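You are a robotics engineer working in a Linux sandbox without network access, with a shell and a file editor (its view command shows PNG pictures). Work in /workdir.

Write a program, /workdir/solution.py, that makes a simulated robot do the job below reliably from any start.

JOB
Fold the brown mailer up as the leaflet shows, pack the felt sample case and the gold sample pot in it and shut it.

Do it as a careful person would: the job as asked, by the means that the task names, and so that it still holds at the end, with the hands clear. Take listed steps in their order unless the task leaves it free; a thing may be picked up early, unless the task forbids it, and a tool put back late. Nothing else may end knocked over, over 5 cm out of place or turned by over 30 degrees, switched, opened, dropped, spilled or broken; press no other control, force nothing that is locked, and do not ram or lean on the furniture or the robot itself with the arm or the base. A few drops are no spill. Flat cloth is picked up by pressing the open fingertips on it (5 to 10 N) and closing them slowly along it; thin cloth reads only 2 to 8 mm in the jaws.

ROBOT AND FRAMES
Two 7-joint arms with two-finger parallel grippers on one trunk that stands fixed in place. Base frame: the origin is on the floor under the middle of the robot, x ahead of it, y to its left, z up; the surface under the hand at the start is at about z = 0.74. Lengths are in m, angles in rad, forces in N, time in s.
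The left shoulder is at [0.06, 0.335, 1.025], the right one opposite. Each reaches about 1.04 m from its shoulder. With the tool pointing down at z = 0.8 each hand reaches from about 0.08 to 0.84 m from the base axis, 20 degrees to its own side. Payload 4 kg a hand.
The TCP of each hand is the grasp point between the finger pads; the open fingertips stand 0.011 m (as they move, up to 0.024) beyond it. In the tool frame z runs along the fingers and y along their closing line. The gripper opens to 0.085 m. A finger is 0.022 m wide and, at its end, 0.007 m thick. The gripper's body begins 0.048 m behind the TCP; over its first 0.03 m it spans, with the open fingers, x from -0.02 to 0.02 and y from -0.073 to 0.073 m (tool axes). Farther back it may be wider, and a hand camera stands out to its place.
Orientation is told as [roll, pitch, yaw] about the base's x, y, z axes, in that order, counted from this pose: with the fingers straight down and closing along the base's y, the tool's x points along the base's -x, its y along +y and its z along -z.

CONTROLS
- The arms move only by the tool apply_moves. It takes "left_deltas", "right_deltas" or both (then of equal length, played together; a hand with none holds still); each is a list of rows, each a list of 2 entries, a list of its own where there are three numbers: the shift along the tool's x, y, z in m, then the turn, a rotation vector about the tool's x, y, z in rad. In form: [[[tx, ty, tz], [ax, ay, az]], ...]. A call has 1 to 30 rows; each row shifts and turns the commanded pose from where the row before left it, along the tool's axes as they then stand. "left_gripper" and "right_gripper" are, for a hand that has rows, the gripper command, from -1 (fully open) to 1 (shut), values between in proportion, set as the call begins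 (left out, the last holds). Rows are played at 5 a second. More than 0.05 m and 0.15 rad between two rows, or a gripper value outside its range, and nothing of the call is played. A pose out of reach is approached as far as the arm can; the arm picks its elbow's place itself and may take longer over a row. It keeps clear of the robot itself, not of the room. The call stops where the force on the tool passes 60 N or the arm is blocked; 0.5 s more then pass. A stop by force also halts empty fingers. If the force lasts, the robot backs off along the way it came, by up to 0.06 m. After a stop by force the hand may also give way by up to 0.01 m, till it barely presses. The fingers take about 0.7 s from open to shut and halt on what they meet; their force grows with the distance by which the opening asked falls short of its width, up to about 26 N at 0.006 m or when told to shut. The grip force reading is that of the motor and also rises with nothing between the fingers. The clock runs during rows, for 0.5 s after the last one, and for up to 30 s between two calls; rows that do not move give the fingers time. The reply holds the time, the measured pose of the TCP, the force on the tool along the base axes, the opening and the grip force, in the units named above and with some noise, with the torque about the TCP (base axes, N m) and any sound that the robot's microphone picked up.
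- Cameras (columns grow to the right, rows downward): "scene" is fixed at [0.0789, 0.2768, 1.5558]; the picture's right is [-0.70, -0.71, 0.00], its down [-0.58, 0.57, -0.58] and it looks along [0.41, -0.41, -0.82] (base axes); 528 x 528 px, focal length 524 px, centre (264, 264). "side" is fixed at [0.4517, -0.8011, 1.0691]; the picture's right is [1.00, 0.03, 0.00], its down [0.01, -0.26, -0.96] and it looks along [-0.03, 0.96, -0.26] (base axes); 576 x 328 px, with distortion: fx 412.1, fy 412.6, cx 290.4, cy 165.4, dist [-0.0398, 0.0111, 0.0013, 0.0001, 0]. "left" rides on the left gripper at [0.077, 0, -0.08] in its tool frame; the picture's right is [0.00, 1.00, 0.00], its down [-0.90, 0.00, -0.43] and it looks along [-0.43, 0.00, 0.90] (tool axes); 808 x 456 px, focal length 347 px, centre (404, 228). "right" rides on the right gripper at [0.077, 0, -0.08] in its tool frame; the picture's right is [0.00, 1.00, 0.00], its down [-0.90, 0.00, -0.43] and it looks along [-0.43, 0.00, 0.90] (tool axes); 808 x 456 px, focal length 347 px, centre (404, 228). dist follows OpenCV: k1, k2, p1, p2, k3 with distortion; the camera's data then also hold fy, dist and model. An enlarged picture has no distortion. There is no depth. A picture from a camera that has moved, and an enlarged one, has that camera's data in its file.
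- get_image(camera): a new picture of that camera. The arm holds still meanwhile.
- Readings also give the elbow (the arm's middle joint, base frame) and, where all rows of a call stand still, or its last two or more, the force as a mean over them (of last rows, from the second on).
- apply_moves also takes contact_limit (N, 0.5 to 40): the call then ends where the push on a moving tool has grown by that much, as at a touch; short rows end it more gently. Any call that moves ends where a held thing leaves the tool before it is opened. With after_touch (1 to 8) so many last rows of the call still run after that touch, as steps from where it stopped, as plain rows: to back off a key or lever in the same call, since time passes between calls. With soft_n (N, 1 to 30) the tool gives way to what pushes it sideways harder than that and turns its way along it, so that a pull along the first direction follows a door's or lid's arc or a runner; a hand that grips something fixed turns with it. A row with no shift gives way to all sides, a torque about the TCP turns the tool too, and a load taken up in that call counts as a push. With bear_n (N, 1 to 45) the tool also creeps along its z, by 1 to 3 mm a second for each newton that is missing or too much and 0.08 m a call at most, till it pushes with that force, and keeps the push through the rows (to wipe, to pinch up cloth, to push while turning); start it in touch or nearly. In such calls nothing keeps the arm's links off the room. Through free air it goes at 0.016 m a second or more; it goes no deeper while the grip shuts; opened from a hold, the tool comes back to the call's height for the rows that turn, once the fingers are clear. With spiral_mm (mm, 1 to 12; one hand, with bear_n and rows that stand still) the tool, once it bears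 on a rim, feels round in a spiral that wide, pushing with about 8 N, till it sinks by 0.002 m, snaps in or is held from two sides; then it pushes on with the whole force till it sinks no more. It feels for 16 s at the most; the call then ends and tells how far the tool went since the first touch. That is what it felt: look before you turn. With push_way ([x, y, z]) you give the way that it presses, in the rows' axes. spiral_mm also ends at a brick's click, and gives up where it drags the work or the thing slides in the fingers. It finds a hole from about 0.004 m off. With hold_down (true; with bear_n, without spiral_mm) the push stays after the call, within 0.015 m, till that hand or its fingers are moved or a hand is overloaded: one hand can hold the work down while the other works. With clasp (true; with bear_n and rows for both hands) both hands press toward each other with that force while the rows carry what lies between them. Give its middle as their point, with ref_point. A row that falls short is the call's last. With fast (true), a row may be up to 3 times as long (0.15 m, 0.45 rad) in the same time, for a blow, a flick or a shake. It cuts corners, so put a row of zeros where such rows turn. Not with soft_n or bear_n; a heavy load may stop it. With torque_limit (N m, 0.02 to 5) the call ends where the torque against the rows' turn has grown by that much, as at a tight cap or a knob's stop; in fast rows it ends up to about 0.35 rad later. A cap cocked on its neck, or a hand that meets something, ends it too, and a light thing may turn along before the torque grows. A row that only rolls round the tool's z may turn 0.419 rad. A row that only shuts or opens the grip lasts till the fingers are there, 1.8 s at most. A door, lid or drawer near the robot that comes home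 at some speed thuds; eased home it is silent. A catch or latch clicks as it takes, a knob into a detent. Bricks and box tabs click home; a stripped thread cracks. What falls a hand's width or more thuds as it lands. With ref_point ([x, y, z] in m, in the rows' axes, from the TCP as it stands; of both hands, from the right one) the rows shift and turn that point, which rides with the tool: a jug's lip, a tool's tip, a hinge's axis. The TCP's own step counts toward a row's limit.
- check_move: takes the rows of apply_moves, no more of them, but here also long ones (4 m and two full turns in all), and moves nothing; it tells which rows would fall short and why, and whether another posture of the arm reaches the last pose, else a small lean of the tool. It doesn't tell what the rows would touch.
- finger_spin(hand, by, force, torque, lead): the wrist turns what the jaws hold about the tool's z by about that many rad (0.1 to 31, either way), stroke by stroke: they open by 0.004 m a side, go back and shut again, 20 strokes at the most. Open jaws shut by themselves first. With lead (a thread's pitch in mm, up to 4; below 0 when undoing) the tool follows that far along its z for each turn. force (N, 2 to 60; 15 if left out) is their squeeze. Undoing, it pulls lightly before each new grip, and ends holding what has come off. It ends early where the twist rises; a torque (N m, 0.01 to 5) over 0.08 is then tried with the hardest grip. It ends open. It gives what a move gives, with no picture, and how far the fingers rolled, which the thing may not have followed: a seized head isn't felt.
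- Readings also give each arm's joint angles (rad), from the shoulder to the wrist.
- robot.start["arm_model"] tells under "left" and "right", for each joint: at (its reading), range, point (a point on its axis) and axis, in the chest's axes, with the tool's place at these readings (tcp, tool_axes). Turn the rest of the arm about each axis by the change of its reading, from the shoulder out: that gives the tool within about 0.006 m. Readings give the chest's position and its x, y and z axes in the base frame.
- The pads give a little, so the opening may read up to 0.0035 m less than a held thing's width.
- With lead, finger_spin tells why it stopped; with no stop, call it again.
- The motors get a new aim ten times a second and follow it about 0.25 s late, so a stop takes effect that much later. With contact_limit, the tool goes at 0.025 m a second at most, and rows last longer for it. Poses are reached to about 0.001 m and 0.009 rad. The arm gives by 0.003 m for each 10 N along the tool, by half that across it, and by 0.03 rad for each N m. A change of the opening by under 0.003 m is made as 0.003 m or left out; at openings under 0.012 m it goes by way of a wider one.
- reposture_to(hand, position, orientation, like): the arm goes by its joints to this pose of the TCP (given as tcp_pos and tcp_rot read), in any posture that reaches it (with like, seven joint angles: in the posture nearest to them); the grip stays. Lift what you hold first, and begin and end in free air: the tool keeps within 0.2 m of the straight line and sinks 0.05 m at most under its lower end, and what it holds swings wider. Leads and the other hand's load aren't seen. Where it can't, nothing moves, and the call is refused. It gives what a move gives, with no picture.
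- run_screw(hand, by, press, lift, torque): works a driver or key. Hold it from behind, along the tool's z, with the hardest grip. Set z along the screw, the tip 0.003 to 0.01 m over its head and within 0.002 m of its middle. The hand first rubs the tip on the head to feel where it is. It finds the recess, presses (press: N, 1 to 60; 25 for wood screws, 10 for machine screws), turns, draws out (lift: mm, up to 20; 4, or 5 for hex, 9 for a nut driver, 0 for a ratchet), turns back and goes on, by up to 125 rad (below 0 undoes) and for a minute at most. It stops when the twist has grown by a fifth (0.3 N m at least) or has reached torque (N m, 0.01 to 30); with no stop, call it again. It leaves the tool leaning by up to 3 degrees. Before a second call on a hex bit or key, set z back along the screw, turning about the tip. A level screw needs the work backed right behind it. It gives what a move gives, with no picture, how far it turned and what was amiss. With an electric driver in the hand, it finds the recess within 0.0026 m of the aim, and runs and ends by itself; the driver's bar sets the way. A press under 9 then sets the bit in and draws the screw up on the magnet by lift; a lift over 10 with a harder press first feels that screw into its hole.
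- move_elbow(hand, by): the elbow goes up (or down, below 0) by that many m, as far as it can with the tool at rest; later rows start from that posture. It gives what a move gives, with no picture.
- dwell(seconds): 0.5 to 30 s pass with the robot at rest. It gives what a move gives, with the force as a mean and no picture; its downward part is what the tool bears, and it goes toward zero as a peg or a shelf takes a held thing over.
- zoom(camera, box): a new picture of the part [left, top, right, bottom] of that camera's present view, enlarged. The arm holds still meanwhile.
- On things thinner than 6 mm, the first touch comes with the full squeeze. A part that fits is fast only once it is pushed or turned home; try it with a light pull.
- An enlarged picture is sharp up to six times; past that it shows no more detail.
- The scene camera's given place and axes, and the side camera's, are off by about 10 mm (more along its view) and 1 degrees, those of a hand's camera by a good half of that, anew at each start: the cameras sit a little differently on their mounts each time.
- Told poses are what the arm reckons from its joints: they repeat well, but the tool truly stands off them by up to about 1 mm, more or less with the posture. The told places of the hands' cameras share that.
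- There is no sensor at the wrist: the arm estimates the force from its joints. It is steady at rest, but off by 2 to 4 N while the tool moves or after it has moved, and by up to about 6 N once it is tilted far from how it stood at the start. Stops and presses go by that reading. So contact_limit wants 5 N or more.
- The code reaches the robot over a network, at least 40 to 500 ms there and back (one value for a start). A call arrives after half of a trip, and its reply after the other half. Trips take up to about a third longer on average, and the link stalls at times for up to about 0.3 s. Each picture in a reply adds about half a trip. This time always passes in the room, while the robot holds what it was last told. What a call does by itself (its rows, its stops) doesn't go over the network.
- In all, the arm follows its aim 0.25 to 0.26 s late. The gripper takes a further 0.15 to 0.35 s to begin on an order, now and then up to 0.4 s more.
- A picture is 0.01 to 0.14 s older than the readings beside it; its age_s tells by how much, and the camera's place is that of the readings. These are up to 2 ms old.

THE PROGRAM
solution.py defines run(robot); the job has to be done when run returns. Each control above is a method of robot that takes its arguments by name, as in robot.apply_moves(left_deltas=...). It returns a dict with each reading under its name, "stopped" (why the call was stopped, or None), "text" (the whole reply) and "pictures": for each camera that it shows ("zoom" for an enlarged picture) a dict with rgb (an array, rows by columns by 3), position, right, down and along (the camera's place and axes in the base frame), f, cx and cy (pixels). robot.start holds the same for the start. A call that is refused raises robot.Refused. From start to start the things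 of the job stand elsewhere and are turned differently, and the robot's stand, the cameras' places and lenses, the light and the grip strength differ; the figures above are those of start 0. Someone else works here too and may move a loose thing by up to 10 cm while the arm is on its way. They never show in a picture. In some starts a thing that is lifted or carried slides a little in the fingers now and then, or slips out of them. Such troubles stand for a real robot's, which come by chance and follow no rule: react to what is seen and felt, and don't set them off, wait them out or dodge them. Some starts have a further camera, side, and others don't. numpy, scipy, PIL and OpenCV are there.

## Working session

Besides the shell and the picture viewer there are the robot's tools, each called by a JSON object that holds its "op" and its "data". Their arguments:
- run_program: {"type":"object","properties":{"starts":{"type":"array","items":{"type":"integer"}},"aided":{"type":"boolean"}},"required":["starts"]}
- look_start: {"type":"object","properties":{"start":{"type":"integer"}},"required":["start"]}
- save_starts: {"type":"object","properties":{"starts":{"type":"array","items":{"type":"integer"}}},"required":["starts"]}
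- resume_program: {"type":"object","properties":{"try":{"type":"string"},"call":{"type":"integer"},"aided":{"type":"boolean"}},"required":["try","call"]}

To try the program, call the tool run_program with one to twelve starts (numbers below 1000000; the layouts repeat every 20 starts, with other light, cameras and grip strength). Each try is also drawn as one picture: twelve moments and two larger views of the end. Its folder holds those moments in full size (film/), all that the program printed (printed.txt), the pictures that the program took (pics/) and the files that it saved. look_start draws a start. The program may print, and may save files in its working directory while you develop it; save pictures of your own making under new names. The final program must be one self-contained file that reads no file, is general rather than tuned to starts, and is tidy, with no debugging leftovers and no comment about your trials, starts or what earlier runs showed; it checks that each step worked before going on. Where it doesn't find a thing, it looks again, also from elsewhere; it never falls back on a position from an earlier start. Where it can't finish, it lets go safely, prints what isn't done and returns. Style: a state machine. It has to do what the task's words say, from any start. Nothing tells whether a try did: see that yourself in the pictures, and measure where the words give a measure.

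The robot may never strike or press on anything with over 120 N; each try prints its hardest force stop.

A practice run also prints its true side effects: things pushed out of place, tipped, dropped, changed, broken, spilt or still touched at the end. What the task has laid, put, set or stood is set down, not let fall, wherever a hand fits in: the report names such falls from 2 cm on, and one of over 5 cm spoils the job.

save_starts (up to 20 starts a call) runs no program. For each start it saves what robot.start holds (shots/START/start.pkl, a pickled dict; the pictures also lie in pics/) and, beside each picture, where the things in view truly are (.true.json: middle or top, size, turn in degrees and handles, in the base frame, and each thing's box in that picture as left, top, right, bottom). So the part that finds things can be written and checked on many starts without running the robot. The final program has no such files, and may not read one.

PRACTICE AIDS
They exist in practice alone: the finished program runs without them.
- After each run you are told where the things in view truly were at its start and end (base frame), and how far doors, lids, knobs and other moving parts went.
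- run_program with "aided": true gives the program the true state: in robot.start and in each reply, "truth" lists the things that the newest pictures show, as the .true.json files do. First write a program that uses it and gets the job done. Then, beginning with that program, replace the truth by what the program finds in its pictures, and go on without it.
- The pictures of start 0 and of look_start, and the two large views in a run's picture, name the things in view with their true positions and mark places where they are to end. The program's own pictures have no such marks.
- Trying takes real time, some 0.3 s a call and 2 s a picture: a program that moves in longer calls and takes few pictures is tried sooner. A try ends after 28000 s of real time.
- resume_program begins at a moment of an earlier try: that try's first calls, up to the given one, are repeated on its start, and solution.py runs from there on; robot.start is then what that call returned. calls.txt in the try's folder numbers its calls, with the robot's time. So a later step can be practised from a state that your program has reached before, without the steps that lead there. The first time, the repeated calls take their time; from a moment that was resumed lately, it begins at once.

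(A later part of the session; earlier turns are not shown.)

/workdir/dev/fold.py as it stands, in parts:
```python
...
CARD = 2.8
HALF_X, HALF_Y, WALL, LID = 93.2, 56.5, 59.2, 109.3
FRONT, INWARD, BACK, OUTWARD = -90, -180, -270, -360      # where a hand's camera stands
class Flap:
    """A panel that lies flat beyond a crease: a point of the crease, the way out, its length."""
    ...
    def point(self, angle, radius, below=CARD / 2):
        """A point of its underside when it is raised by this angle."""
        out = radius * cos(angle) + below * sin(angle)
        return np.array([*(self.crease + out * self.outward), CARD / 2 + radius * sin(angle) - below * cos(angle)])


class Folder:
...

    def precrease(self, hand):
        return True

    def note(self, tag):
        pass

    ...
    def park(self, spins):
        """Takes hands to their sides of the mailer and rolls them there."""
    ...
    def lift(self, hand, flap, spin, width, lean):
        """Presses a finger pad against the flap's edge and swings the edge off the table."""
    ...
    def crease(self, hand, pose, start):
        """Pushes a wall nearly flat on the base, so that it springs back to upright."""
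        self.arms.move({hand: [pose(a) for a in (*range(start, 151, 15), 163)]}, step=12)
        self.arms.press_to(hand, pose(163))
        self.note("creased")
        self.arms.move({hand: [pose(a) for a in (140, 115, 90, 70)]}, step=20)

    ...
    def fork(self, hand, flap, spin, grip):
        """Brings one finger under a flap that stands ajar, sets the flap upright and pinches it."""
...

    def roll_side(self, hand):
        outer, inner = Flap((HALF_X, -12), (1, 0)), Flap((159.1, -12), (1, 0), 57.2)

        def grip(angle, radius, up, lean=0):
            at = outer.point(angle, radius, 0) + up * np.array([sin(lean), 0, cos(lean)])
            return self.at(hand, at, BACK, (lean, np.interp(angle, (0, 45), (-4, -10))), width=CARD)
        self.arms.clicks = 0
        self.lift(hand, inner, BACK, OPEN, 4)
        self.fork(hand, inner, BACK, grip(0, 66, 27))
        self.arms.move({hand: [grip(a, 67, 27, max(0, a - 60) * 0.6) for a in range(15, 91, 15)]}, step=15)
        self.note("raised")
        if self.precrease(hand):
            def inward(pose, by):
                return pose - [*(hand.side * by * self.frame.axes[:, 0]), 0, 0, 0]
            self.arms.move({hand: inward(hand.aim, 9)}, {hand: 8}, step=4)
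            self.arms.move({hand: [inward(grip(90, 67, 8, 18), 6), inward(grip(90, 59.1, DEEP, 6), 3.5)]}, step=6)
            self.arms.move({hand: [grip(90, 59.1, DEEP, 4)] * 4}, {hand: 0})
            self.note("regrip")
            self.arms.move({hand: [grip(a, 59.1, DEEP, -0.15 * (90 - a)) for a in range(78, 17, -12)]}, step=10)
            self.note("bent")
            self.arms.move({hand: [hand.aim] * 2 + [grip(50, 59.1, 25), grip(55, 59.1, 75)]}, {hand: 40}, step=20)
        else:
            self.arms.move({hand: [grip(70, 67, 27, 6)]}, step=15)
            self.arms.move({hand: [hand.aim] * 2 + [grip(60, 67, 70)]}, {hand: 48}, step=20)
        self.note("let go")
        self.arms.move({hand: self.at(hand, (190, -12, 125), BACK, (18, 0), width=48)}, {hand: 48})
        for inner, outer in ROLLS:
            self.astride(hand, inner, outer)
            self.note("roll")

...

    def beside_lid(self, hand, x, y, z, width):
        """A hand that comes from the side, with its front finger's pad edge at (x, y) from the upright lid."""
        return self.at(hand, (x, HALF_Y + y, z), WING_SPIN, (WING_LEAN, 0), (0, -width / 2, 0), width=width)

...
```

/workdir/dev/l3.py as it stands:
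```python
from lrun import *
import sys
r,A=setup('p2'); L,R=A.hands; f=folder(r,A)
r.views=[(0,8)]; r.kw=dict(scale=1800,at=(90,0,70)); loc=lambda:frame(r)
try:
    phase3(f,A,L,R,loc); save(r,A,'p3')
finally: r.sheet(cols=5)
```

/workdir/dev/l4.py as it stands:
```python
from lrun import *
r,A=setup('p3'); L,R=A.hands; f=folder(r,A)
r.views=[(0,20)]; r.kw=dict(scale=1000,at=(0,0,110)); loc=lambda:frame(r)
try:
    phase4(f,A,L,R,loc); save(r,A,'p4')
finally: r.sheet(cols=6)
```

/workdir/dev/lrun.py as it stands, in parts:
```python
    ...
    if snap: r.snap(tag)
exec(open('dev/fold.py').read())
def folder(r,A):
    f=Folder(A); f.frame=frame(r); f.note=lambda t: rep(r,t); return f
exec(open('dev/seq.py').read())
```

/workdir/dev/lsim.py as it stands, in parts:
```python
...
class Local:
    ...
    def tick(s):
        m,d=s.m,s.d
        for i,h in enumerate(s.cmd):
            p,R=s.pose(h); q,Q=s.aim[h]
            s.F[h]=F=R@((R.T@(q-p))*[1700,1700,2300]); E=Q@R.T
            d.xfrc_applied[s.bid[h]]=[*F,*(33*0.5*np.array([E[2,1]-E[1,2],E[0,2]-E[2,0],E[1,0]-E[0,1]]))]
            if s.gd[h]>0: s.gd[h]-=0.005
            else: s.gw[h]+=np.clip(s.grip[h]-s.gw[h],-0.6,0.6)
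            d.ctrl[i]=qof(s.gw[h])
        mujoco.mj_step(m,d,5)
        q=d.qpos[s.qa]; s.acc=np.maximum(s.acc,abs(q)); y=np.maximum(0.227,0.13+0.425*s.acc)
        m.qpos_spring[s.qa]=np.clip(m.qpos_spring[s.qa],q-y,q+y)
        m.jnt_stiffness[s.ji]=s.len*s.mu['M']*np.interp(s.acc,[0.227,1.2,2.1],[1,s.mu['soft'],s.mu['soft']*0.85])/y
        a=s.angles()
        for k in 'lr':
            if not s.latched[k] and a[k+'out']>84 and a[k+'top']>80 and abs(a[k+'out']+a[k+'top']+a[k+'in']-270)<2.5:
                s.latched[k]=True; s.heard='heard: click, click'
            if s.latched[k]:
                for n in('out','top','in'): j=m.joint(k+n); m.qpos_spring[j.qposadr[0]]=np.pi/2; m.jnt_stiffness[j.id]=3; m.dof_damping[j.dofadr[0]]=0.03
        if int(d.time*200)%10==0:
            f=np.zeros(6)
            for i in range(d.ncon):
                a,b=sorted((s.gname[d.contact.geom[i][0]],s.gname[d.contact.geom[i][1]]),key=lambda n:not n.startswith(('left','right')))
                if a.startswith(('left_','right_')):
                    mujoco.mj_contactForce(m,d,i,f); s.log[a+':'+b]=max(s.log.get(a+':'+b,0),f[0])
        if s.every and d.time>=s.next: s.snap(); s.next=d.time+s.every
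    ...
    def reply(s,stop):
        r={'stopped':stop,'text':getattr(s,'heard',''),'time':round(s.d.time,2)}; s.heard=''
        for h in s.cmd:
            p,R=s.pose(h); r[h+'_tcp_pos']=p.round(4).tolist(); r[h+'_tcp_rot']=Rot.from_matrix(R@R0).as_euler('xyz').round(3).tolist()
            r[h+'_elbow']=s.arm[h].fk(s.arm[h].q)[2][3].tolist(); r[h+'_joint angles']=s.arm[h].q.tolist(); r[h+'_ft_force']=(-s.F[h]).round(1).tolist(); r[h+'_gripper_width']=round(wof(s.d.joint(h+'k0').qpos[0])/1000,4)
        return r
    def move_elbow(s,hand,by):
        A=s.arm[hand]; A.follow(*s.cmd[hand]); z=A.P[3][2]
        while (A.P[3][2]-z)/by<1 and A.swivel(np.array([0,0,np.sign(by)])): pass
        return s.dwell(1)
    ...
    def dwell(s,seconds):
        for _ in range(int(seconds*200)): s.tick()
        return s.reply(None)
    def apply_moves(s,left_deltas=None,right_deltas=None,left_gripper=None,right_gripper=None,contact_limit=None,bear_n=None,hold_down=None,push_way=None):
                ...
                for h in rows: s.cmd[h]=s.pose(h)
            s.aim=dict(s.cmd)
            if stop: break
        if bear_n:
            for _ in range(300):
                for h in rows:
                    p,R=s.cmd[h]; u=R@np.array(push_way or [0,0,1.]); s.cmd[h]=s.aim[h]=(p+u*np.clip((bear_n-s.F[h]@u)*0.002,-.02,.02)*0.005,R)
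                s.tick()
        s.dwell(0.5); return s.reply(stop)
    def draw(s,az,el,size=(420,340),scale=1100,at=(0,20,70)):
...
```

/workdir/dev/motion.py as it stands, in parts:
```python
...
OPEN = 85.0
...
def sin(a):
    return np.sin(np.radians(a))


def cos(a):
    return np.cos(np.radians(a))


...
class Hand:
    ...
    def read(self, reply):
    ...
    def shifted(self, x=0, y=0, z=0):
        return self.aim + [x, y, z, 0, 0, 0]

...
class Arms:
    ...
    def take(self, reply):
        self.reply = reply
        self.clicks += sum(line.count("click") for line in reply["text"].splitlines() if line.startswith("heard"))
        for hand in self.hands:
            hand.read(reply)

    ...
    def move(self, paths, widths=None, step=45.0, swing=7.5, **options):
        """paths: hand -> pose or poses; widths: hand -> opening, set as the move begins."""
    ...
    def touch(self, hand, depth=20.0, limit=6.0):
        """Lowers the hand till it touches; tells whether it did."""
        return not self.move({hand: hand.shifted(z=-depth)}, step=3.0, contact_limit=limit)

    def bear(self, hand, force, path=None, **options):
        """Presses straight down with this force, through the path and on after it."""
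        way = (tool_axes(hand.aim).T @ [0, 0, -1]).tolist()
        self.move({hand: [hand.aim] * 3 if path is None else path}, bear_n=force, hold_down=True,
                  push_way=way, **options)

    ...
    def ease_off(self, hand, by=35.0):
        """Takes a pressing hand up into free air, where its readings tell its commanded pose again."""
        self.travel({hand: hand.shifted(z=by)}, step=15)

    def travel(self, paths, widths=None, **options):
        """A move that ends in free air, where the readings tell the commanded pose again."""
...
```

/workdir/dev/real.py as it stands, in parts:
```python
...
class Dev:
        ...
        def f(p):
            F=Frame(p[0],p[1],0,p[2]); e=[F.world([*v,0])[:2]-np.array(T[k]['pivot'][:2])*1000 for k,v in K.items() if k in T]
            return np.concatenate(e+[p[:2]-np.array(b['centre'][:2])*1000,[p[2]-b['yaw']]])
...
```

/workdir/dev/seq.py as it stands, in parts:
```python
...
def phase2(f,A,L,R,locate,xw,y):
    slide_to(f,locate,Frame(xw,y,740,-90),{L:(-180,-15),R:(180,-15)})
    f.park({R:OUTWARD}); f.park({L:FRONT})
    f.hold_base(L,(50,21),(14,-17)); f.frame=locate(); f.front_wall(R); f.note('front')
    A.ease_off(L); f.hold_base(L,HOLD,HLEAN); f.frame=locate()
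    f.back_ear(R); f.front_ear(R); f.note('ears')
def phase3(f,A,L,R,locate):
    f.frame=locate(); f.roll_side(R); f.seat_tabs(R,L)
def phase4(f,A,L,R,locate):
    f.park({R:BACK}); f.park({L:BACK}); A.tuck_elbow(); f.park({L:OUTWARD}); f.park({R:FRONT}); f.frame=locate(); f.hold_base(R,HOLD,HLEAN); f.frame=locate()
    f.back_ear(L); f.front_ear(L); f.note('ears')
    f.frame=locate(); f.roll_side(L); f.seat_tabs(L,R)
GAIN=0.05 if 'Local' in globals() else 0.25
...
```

```bash
cd /workdir; cut -c1-200 runs/032_start14/printed.txt | head -62 | sed 's/\[0\.\([0-9]*\), /[\1,/; s/lbe-3. lfe-3. //'; grep -n "lifted\|creased\|back \|front \|slid\|frame" runs/032_start17/printed.txt | cut -c1-170 | head -22
```

```text
frame [466.4 -17.7 -96.6]
precrease right True
frame [466.4 -17.7 -96.6]
slid      #12 t18 [355,-0.008, 0.742] -93.0 0  L[5,-2,8]w0e[4,-1,5] R[-1,0,13]w0e[2,1,4] E115
frame [353.8  -8.  -93.2]
frame [353.7  -8.  -93.1]
lifted    #25 t36 [359,-0.01, 0.741] -93.0 0 front61 L[-1,3,30]w86e[4,-1,-1] R[-6,-5,2]w86e[-4,-1,1] E182
lifted    #32 t48 [354,-0.009, 0.741] -94.0 0 front28 tuck62 L[-4,2,32]w86e[-3,-1,0] R[8,-6,6]w86e[7,-4,5] E91
pinched   #37 t54 [354,-0.009, 0.741] -94.0 0 front28 tuck78 L[-4,2,32]w86e[-3,-1,0] R[4,-2,2]w3e[1,0,2] E90
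swung     #45 t70 [352,-0.009, 0.742] -94.0 1 back126 front28 lid7 tuck-28 L[-2,1,31]w52e[1,0,-1] R[0,3,2]w3e[-1,1,0] E185
let go    #49 t76 [353,-0.009, 0.742] -94.0 0 back59 front28 tuck4 L[-2,1,31]w52e[1,0,-1] R[0,0,0]w40e[-1,0,-1] E178
behind    #51 t81 [353,-0.009, 0.742] -94.0 0 back59 front28 tuck4 L[-2,1,32]w52e[1,0,-1] R[0,0,0]w0e[0,0,-1] E178
creased   #58 t90 [352,-0.009, 0.741] -94.0 0 back163 front28 lbe-76 rbe-76 L[-2,1,31]w52e[1,0,-1] R[11,-9,34]w0e[13,-1,19] E178
back      #61 t96 [352,-0.009, 0.742] -94.0 0 back92 lbe-37 rbe-37 L[-2,1,31]w52e[1,0,-1] R[-1,-2,0]w0e[0,1,-1] E178
  # 62 stopped in row 3 (left hand): the held thing left the tool; the commanded pose is now the measured one
frame [352.1  -9.  -93.6]
slid      #72 t113 [439,-0.013, 0.742] -91.0 0 lbe-37 rbe-37 L[-2,1,10]w0e[1,0,5] R[-6,-2,11]w0e[-2,0,5] E216
frame [439.7 -13.  -90.4]
slid      #81 t123 [453,-0.011, 0.742] -90.0 0 lbe-37 rbe-37 L[-5,0,12]w0e[-2,0,5] R[-5,-2,10]w0e[-1,0,4] E138
frame [454.  -11.3 -90. ]
frame [453.8 -11.2 -90. ]
behind    #93 t140 [454,-0.012, 0.741] -90.0 0 back86 front27 lbe-37 rbe-37 L[-5,8,33]w0e[0,0,-1] R[0,-1,1]w0e[0,1,0] E412
creased   #101 t151 [456,-0.012, 0.741] -89.0 0 back86 front162 lbe-37 lfe-79 rbe-37 rfe-79 L[-2,6,31]w0e[1,-1,-1] R[-7,2,26]w0e[0,6,15] E370
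front     #104 t154 [456,-0.013, 0.741] -89.0 0 back86 front93 lbe-37 lfe-43 rbe-37 rfe-43 L[-2,6,31]w0e[2,-1,-1] R[0,0,-2]w0e[0,0,0] E370
frame [455.2 -12.1 -89.2]
ear       #114 t170 [455,-0.012, 0.741] -89.0 0 back84 front93 lbe-37 lfe-43 rbe129 rfe-43 L[-5,8,33]w0e[0,0,-1] R[0,-3,0]w0e[-1,-1,1] E375
ear       #119 t182 [456,-0.013, 0.741] -89.0 0 back84 front83 lbe-37 lfe-43 rbe66 rfe138 L[-4,6,33]w0e[0,-1,-1] R[0,-3,-1]w0e[1,0,1] E371
ears      #121 t184 [456,-0.013, 0.741] -89.0 0 back84 front83 lbe-37 lfe-43 rbe66 rfe73 L[-4,6,32]w0e[0,-1,-1] R[0,-1,0]w0e[0,1,0] E371
frame [455.6 -12.7 -89.2]
lifted    #127 t193 [456,-0.013, 0.741] -89.0 0 back84 front83 lbe-37 lfe-43 rbe66 rfe73 rin62 L[-4,6,32]w0e[0,0,0] R[-3,-13,17]w86e[0,-6,7] E371
pinched   #132 t200 [456,-0.013, 0.741] -89.0 0 back84 front83 lbe-37 lfe-43 rbe66 rfe73 rin72 rout6 rtop12 L[-4,6,32]w0e[0,0,0] R[1,-2,0]w3e[1,1,0] E371
raised    #134 t204 [455,-0.014, 0.742] -90.0 1 back78 front82 lbe-36 lfe-42 rbe89 rfe89 rin-12 rout88 rtop-3 L[-4,4,33]w0e[0,-1,1] R[3,-4,-11]w3e[-1,-1,-7] E371
  # 136 stopped in row 6 (right hand): the held thing left the tool; the commanded pose is now the measured one
regrip    #139 t210 [455,-0.014, 0.741] -90.0 0 back82 front82 lbe-35 lfe-42 rbe90 rfe90 rin-5 rout90 L[-4,4,31]w0e[0,0,0] R[0,-4,1]w3e[1,0,1] E371
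bent      #141 t213 [455,-0.014, 0.741] -90.0 0 back82 front82 lbe-35 lfe-42 rbe66 rfe73 rin10 rout18 rtop73 L[-4,3,31]w0e[0,0,0] R[0,-7,4]w3e[0,-2,1] E371
let go    #143 t217 [456,-0.014, 0.741] -90.0 0 back80 front82 lbe-35 lfe-42 rbe72 rfe74 rin11 rtop37 L[-4,3,31]w0e[0,0,0] R[0,-4,0]w40e[1,1,0] E371
roll      #146 t221 [456,-0.014, 0.741] -90.0 0 back80 front82 lbe-35 lfe-42 rbe72 rfe74 rin11 rout36 rtop37 L[-4,3,31]w0e[0,0,0] R[0,-2,-1]w48e[0,1,-1] E371
roll      #148 t223 [456,-0.014, 0.741] -90.0 0 back80 front82 lbe-35 lfe-42 rbe80 rfe81 rin22 rout54 rtop51 L[-4,3,31]w0e[0,0,0] R[0,-1,1]w48e[0,0,0] E371
roll      #150 t225 [456,-0.014, 0.741] -90.0 0 back80 front82 lbe-35 lfe-42 rbe86 rfe86 rin29 rout74 rtop61 L[-4,3,31]w0e[0,0,0] R[1,-3,1]w48e[0,1,0] E371
roll      #152 t226 [456,-0.014, 0.741] -90.0 0 back80 front82 lbe-35 lfe-42 rbe89 rfe89 rin29 rout89 rtop61 L[-4,3,31]w0e[0,0,0] R[1,-2,1]w48e[0,1,0] E371
roll      #154 t228 [456,-0.015, 0.741] -90.0 0 back80 front82 lbe-35 lfe-42 rbe93 rfe91 rin40 rout90 rtop67 L[-3,3,31]w0e[0,0,0] R[0,-4,1]w42e[0,0,0] E371
roll      #156 t230 [456,-0.015, 0.741] -90.0 0 back81 front82 lbe-35 lfe-42 rbe94 rfe92 rin69 rout90 rtop72 L[-4,3,31]w0e[0,0,0] R[-1,-4,5]w30e[0,0,2] E371
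  # 157 stopped in row 2 (right hand): the held thing left the tool; the commanded pose is now the measured one
roll      #159 t233 [456,-0.015, 0.741] -90.0 0 back82 front82 lbe-35 lfe-42 rbe92 rfe91 rin96 rout90 rtop70 L[-3,3,31]w0e[0,0,0] R[0,-5,3]w18e[0,-1,2] E371
  # 160 stopped in row 5 (right hand): the held thing left the tool; the commanded pose is now the measured one
nudge     #162 t236 [456,-0.015, 0.741] -90.0 0 back82 front82 lbe-35 lfe-42 rbe90 rfe89 rin105 rout90 rtop70 L[-3,3,31]w0e[0,0,0] R[0,2,5]w17e[0,3,2] E371
  # 163 stopped in row 3 (right hand): the held thing left the tool; the commanded pose is now the measured one
nudge     #165 t238 [456,-0.015, 0.741] -90.0 0 back82 front82 lbe-35 lfe-42 rbe90 rfe90 rin111 rout90 rtop68 L[-3,3,31]w0e[0,0,0] R[0,0,2]w14e[0,0,0] E371
  # 166 stopped in row 3 (right hand): the held thing left the tool; the commanded pose is now the measured one
nudge     #168 t240 [456,-0.015, 0.741] -90.0 0 back82 front82 lbe-35 lfe-42 rbe90 rfe90 rin112 rout90 rtop68 L[-3,3,31]w0e[0,0,0] R[0,-4,-1]w14e[0,-1,0] E371
press     #174 t248 [455,-0.014, 0.741] -89.0 0 back82 front82 lbe-35 rbe89 rfe89 rin104 rout90 rtop71 tuck4 L[-2,1,17]w0e[2,-1,10] R[0,-3,-2]w14e[0,0,0] E459
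shut      #177 t251 [455,-0.014, 0.742] -89.0 0 back83 front83 lbe-35 rbe90 rfe90 rin110 rout90 rtop70 tuck4 L[-2,4,16]w0e[2,0,9] R[-1,-5,0]w9e[0,-1,0] E460
open      #179 t253 [456,-0.014, 0.743] -90.0 1 back83 front83 lbe-35 rbe90 rfe90 rin106 rout90 rtop73 tuck4 L[-2,3,15]w0e[2,0,9] R[0,-3,0]w14e[0,0,0] E459
press     #181 t254 [456,-0.014, 0.743] -90.0 1 back83 front83 lbe-35 rbe90 rfe90 rin102 rout90 rtop77 tuck4 L[-1,3,19]w0e[2,-1,11] R[0,-3,-1]w14e[0,0,0] E461
  # 182 heard: click, click
shut      #184 t256 [456,-0.014, 0.742] -90.0 0 back86 front87 lbe-35 rbe90 rfe90 rin100 rout90 rtop80 tuck4 L[-1,3,18]w0e[2,0,11] R[0,-4,0]w9e[0,-2,0] E462
open      #186 t258 [471,-0.017, 0.743] -99.0 1 back88 front88 lbe-35 rbe90 rfe90 rin98 rout90 rtop81 tuck4 L[1,4,0]w0e[2,1,-1] R[-1,-4,-1]w14e[0,-1,0] E457
free      #191 t265 [469,-0.016, 0.741] -98.0 0 back88 front88 lbe-35 rbe90 rfe90 rin98 rout90 rtop81 tuck4 L[-2,0,0]w0e[1,-1,0] R[2,-1,-1]w26e[0,-1,0] E453
frame [469.1 -16.  -97.5]
frame [469.  -16.6 -97.4]
ear       #206 t293 [469,-0.017, 0.741] -97.0 0 back88 front88 lbe133 lfe-42 rbe90 rfe90 rin98 rout90 rtop81 L[-1,4,-2]w0e[-1,-1,0] R[-4,-4,33]w0e[0,1,-2] E411
ear       #210 t304 [469,-0.016, 0.741] -97.0 0 back88 front88 lbe67 lfe150 rbe90 rfe90 rin98 rout90 rtop81 L[2,2,-1]w0e[0,0,0] R[-4,-4,33]w0e[1,1,-2] E155
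1:frame [455.3 -51.  -60. ]
3:frame [455.3 -51.  -60. ]
4:slid      #12 t18 [0.375, -0.071, 0.742] -80.0 0  L[-1,-2,11]w0e[0,-1,4] R[10,0,12]w0e[3,1,4] E89
5:frame [375.  -70.  -79.9]
6:slid      #21 t28 [0.351, -0.056, 0.741] -88.0 0  L[-2,0,10]w0e[1,0,5] R[8,-3,12]w0e[5,-1,5] E56
7:frame [350.4 -56.  -88.3]
8:frame [350.4 -56.1 -88.4]
9:lifted    #34 t47 [0.356, -0.058, 0.741] -88.0 0 front61 L[0,2,30]w86e[5,-1,-1] R[-6,-3,3]w85e[-3,0,1] E104
10:lifted    #41 t60 [0.353, -0.057, 0.741] -89.0 0 front27 tuck64 L[-4,3,33]w86e[3,-2,-1] R[10,-6,8]w86e[8,-3,8] E9
15:creased   #67 t99 [0.349, -0.058, 0.741] -89.0 0 back159 front27 lbe-60 rbe-60 L[-4,0,33]w52e[1,0,-2] R[14,-5,35]w0e[12,1,17] E65
16:back      #70 t104 [0.35, -0.058, 0.742] -89.0 0 back88 lbe-32 rbe-32 L[-4,0,32]w52e[1,0,-2] R[2,-2,0]w0e[0,0,-1] E66
18:frame [349.4 -57.3 -88.7]
19:slid      #81 t120 [0.439, -0.057, 0.742] -90.0 0 lbe-32 rbe-32 L[-5,0,11]w0e[-2,-1,5] R[-4,-1,11]w0e[-2,1,5] E94
20:frame [439.4 -57.  -90.2]
21:slid      #90 t129 [0.452, -0.056, 0.742] -90.0 0 lbe-32 rbe-32 L[-5,-2,11]w0e[-1,-1,4] R[-5,-3,9]w0e[-1,0,5] E59
22:frame [453. -56. -90.]
23:frame [452.8 -56.2 -90. ]
25:creased   #107 t152 [0.455, -0.058, 0.741] -89.0 0 back82 front161 lbe-32 lfe-79 rbe-32 rfe-79 L[-3,6,30]w0e[1,-1,-1] R[-10,-4,27]w0e[-4,1,11] E321
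26:front     #110 t155 [0.455, -0.058, 0.741] -89.0 0 back82 front86 lbe-32 lfe-38 rbe-32 rfe-38 L[-4,6,31]w0e[2,-1,-1] R[2,-1,-1]w0e[0,0,0] E321
27:frame [453.7 -57.1 -89.1]
31:frame [454.4 -57.8 -89. ]
32:lifted    #132 t189 [0.454, -0.058, 0.741] -89.0 0 back83 front81 lbe-32 lfe-38 rbe65 rfe70 rin62 L[-3,6,31]w0e[0,0,0] R[0,-14,16]w86e[1,-7,7] E326
```

```bash
cd /workdir; python3 - <<'E'
s=open('dev/fold.py').read()
a=s.index("    def roll_side(self"); b=s.index("    def beside_lid(")
s=s[:a]+'''    def raise_side(self, hand):
        """Pulls the outer wall up by the inner one, then clamps the narrow top strip and breaks its crease."""
        outer, inner = Flap((HALF_X, -12), (1, 0)), Flap((159.1, -12), (1, 0), 57.2)

        def grip(angle, radius, up, lean=0, inward=0):
            at = outer.point(angle, radius, 0) + up * np.array([sin(lean), 0, cos(lean)]) - [inward, 0, 0]
            return self.at(hand, at, BACK, (lean, np.interp(angle, (0, 45), (-4, -10))), width=CARD)
        self.lift(hand, inner, BACK, OPEN, 4)
        self.fork(hand, inner, BACK, grip(0, 66, 27))
        self.arms.move({hand: [grip(a, 66, 27 - a / 45, max(0, a - 60) * 0.6) for a in range(15, 91, 15)]}, step=15)
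        self.note("raised")
        self.arms.move({hand: grip(90, 66, 25, 18, 9)}, {hand: 8}, step=4)
        self.arms.move({hand: [grip(90, 66, 9, 18, 6), grip(90, 59.1, 2.5, 6, 3.5)]}, step=6)
        self.arms.move({hand: [grip(90, 59.1, 2.5, 4)] * 4}, {hand: 0})
        self.note("regrip")
        self.arms.move({hand: [grip(a, 59.1, 2.5, -0.15 * (90 - a)) for a in range(78, 17, -12)]}, step=10)
        self.note("bent")
        self.arms.move({hand: [hand.aim] * 2 + [grip(50, 59.1, 25), grip(55, 59.1, 75)]}, {hand: 40}, step=20)

    def roll_side(self, hand):
        """The inner finger rolls the inner wall over and down while the outer one backs the outer wall."""
        self.arms.move({hand: self.at(hand, (205, -12, 115), BACK, (18, 0), width=48)}, {hand: 48})
        for inner, outer in (((186, 62), (231, 44)), ((150, 72), (193, 52)), ((112, 82), (154, 60)), ((78, 73), (120, 49)),
                             ((58, 66), (99, 42)), ((57, 56), (96, 42)), ((66, 38), (95, 34)), ((76, 26), (95, 26)),
                             ((82.5, 20), (95.5, 20))):
            self.astride(hand, inner, outer)
            self.note("roll")

    def astride(self, hand, inner, outer):
        """Puts one fingertip inside the side wall and one outside it, each at its (x, z)."""
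        gap = np.subtract(outer, inner)
        width, (x, z) = np.hypot(*gap), np.add(inner, outer) / 2
        lean = np.degrees(np.arctan2(-gap[1], gap[0]))
        tilt = min(0, -20 + 0.4 * lean + 0.2 * max(x - 90, 0))
        self.arms.move({hand: self.at(hand, (x, -15, z), BACK, (lean, tilt), width=width)}, {hand: width}, step=10)

    def seat_tabs(self, hand, helper):
        """One hand keeps the inner wall upright while the other presses the wall's top till the tabs click."""
        def press(x, z):
            return self.at(helper, (-x, 28, z), FRONT, (np.interp(x, (-20, 70), (20, PRESS_LEAN)), -14), (7, 0, -1), width=0)

        def cage(width, command=None):
            self.arms.move({hand: [self.at(hand, (89.5, -15, 20), BACK, (0, -20), width=width)] * 3},
                           {hand: width if command is None else command})
        self.arms.clicks = 0
        self.arms.ease_off(helper, 45)
        self.arms.travel({helper: [press(-20, 75), press(25, 88), press(70, 82), press(PRESS_X, 78), press(PRESS_X, 71)]})
        self.arms.touch(helper, 14)
        for force in (26, 32, 38, 38):
            self.arms.bear(helper, force)
            self.note("press")
            cage(9.6, 0)
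            self.note("shut")
            if self.arms.clicks:
                break
            cage(13)
        self.arms.ease_off(helper, 25)
        self.arms.travel({helper: [press(70, 88), press(25, 95), press(-20, 110)]})
        cage(26)
        self.arms.travel({hand: [hand.shifted(z=55), self.at(hand, (140, -30, 120), BACK, (5, -15), width=0)]})
        self.note("free")

'''+s[b:]
a=s.index("DEEP = ")
s=s[:a]+"PRESS_LEAN, PRESS_X = 42, 90\n"
s=s.replace("    def precrease(self, hand):\n        return True\n\n","")
open('dev/fold.py','w').write(s)
s=open('dev/seq.py').read()
s=s.replace("f.roll_side(R)","f.raise_side(R); f.roll_side(R)").replace("f.roll_side(L)","f.raise_side(L); f.roll_side(L)").replace("f.park({L:FRONT})\n","f.park({L:FRONT}); A.raise_elbow()\n")
open('dev/seq.py','w').write(s)
s=open('dev/motion.py').read()
s+='''
    def raise_elbow(self):
        """Raises the left elbow as far as it goes, which keeps it off that wall where it can't swing in."""
        self.take(self.robot.move_elbow(hand="left", by=0.15))
'''
open('dev/motion.py','w').write(s)
s=open('dev/lsim.py').read()
s=s.replace("m.qpos_spring[s.qa]=np.clip(m.qpos_spring[s.qa],q-y,q+y)","s.sg=np.where(abs(q)>=s.acc-1e-9,np.sign(q),getattr(s,'sg',np.ones(len(q)))); yr=np.maximum(0.227,0.6*y); m.qpos_spring[s.qa]=np.clip(m.qpos_spring[s.qa],q-np.where(s.sg>0,y,yr),q+np.where(s.sg>0,yr,y))")
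s=s.replace("and abs(a[k+'out']+a[k+'top']+a[k+'in']-270)<2.5","and abs(a[k+'out']+a[k+'top']+a[k+'in']-270)<3.5")
s=s.replace("s.heard='heard: click, click'","s.heard='heard: click, click'; s.log['CLICK']=1")
s=s.replace("getattr(s,'heard',''),'time'","getattr(s,'heard',''),'time'").replace("        s.dwell(0.5); return s.reply(stop)","        for _ in range(100): s.tick()\n        return s.reply(stop)")
open('dev/lsim.py','w').write(s)
E
(python3 dev/l2.py 455 >/dev/null; python3 dev/l3.py | cut -c1-240 | tail -n +3; python3 dev/l4.py | cut -c1-280 | tail -n 8) | sed 's/ box / /; s/tuck1. //; s/lfe-4. lbe-4. //; s/rfe89 rbe89 rout89 rtop9. rin.. //'
```

```text
raised     t155 [453 -56 741] -91.5 0.0 front83 back83 rfe89 rbe89 rout88 rtop-4 rin-12 | Lpad0:base=36 Rpad0:rin=37 Rpad1:rin=34 
regrip     t159 [453 -55 741] -91.1 0.0 front84 back84 rfe89 rbe89 rout88 | Lpad0:base=37 Rpad0:rin=22 Rpad1:rin=25 Rknuckle1:rin=3 Rpad0:rtop=4 Rpad1:rtop=3 
bent       t162 [453 -56 741] -91.1 0.0 front84 back84 rfe72 rbe72 rout19 rtop79 rin3 | Lpad0:base=35 Rpad0:rtop=16 Rpad1:rtop=24 Rpad0:rin=11 Rpad1:rin=6 Rpad1:rout=5 
roll       t167 [454 -55 741] -90.1 0.0 front83 back83 rfe79 rbe79 rout43 rtop38 rin12 | Lpad0:base=38 Rpad1:rout=5 Rpad0:rtop=16 Rpad1:rtop=12 Rpad0:rin=10 Rpad1:rin=1 Rknuckle0:rin=1 
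roll       t168 [454 -54 741] -89.9 0.0 front83 back83 rfe79 rbe79 rout43 rtop38 rin12 | Lpad0:base=38 
roll       t169 [455 -54 741] -89.7 0.0 front83 back83 rfe82 rbe82 rout55 rtop49 rin21 | Lpad0:base=38 Rpad1:rin=1 
roll       t171 [455 -53 741] -89.5 0.0 front83 back83 rfe85 rbe85 rout64 rtop64 rin34 | Lpad0:base=38 Rpad1:rin=2 
roll       t172 [455 -53 741] -89.3 0.0 front83 back83 rfe88 rbe88 rout80 rtop64 rin34 | Lpad0:base=38 Rpad1:rin=2 Rpad0:rout=4 
roll       t173 [455 -53 741] -89.1 0.0 front83 back83 rfe89 rbe89 rout84 rtop71 rin40 | Lpad0:base=39 Rpad1:rin=3 Rpad0:rout=5 
roll       t174 [455 -53 741] -89.0 0.0 front84 back84 rfe89 rbe89 rout88 rtop96 rin47 | Lpad0:base=39 Rpad1:rin=5 Rpad0:rout=8 
roll       t175 [455 -53 741] -88.9 0.0 front84 back84 rfe89 rbe89 rout89 rtop103 rin63 | Lpad0:base=38 Rpad1:rin=4 Rpad0:rout=6 
roll       t175 [455 -53 741] -88.9 0.0 front84 back84 | Lpad0:base=36 Rpad1:rin=19 Rpad0:rout=11 
press      t184 [457 -59 741] -90.6 0.0 front85 back84 | Lpad0:base=26 Rpad1:rin=6 Rpad0:rout=4 Lcoup1:Rcam=15 Lpad0:rtop=25 
shut       t185 [459 -58 741] -91.6 0.0 front85 back84 rfe90 rbe90 rout90 rtop92 rin89 | Rpad0:rout=27 Lpad0:rtop=29 Rpad1:rin=25 Lcoup1:Rcam=5 CLICK=1 
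free       t192 [458 -54 741] -91.2 0.0 front85 back85 rfe90 rbe90 rout90 rtop90 rin90 | Rpad0:rout=27 Lpad0:rtop=22 Rpad1:rin=27 Lcoup1:Rcam=22 Lpalm:Rbump=7 Lcoup1:Rbump=43 
roll       t257 [458 -55 741] -90.8 0.0 front82 back81 rfe90 rbe90 rout90 rtop90 rin90 lfe90 lbe90 lout90 ltop61 lin29 | Rpad1:base=32 Lpad0:lin=2 !Lelb=431 
roll       t258 [458 -55 741] -90.8 0.0 front82 back81 rfe90 rbe90 rout90 rtop90 rin90 lfe89 lbe89 lout87 ltop72 lin38 | Rpad1:base=38 Lpad0:lin=3 !Lelb=354 
roll       t259 [458 -54 741] -90.7 0.0 front82 back81 rfe90 rbe90 rout90 rtop90 rin90 lfe89 lbe89 lout88 ltop93 lin49 | Rpad1:base=37 Lpad1:lout=8 Lpad0:lin=5 
roll       t260 [458 -54 741] -90.7 0.0 front83 back83 rfe90 rbe90 rout90 rtop90 rin90 lfe89 lbe89 lout89 ltop99 lin67 | Rpad1:base=38 Lpad1:lout=5 Lpad0:lin=4 
roll       t261 [458 -54 741] -90.6 0.0 front83 back83 rfe90 rbe90 rout90 rtop90 rin90 lfe89 lbe89 lout89 ltop97 lin77 | Rpad1:base=37 Lpad1:lout=9 Lpad0:lin=8 
press      t269 [456 -50 741] -89.5 0.1 front84 back84 rfe90 rbe90 rout90 rtop90 rin90 lfe89 lbe89 lout89 ltop99 lin76 | Rpad1:base=26 Lpad1:lout=9 Lpad0:lin=6 Lcam:Rcoup0=15 Rpad1:ltop=16 Rpad0:ltop=13 Rpad1:lin=4 
shut       t271 [454 -50 741] -90.4 0.1 front84 back84 rfe90 rbe90 rout90 rtop90 rin90 lfe90 lbe90 lout90 ltop92 lin89 | Lpad1:lout=32 Rpad0:ltop=16 Rpad1:ltop=16 Lpad0:lin=23 Rpad1:lin=4 Lcam:Rcoup0=2 CLICK=1 
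free       t277 [455 -56 741] -91.0 0.0 front84 back84 rfe90 rbe90 rout90 rtop90 rin90 lfe90 lbe90 lout90 ltop90 lin90 | Lpad1:lout=29 Rpad0:ltop=13 Rpad1:ltop=13 Lpad0:lin=28 Lcam:Rcoup0=21 Lbump:Rpalm=22 Lbump:Rcoup0=41 
```

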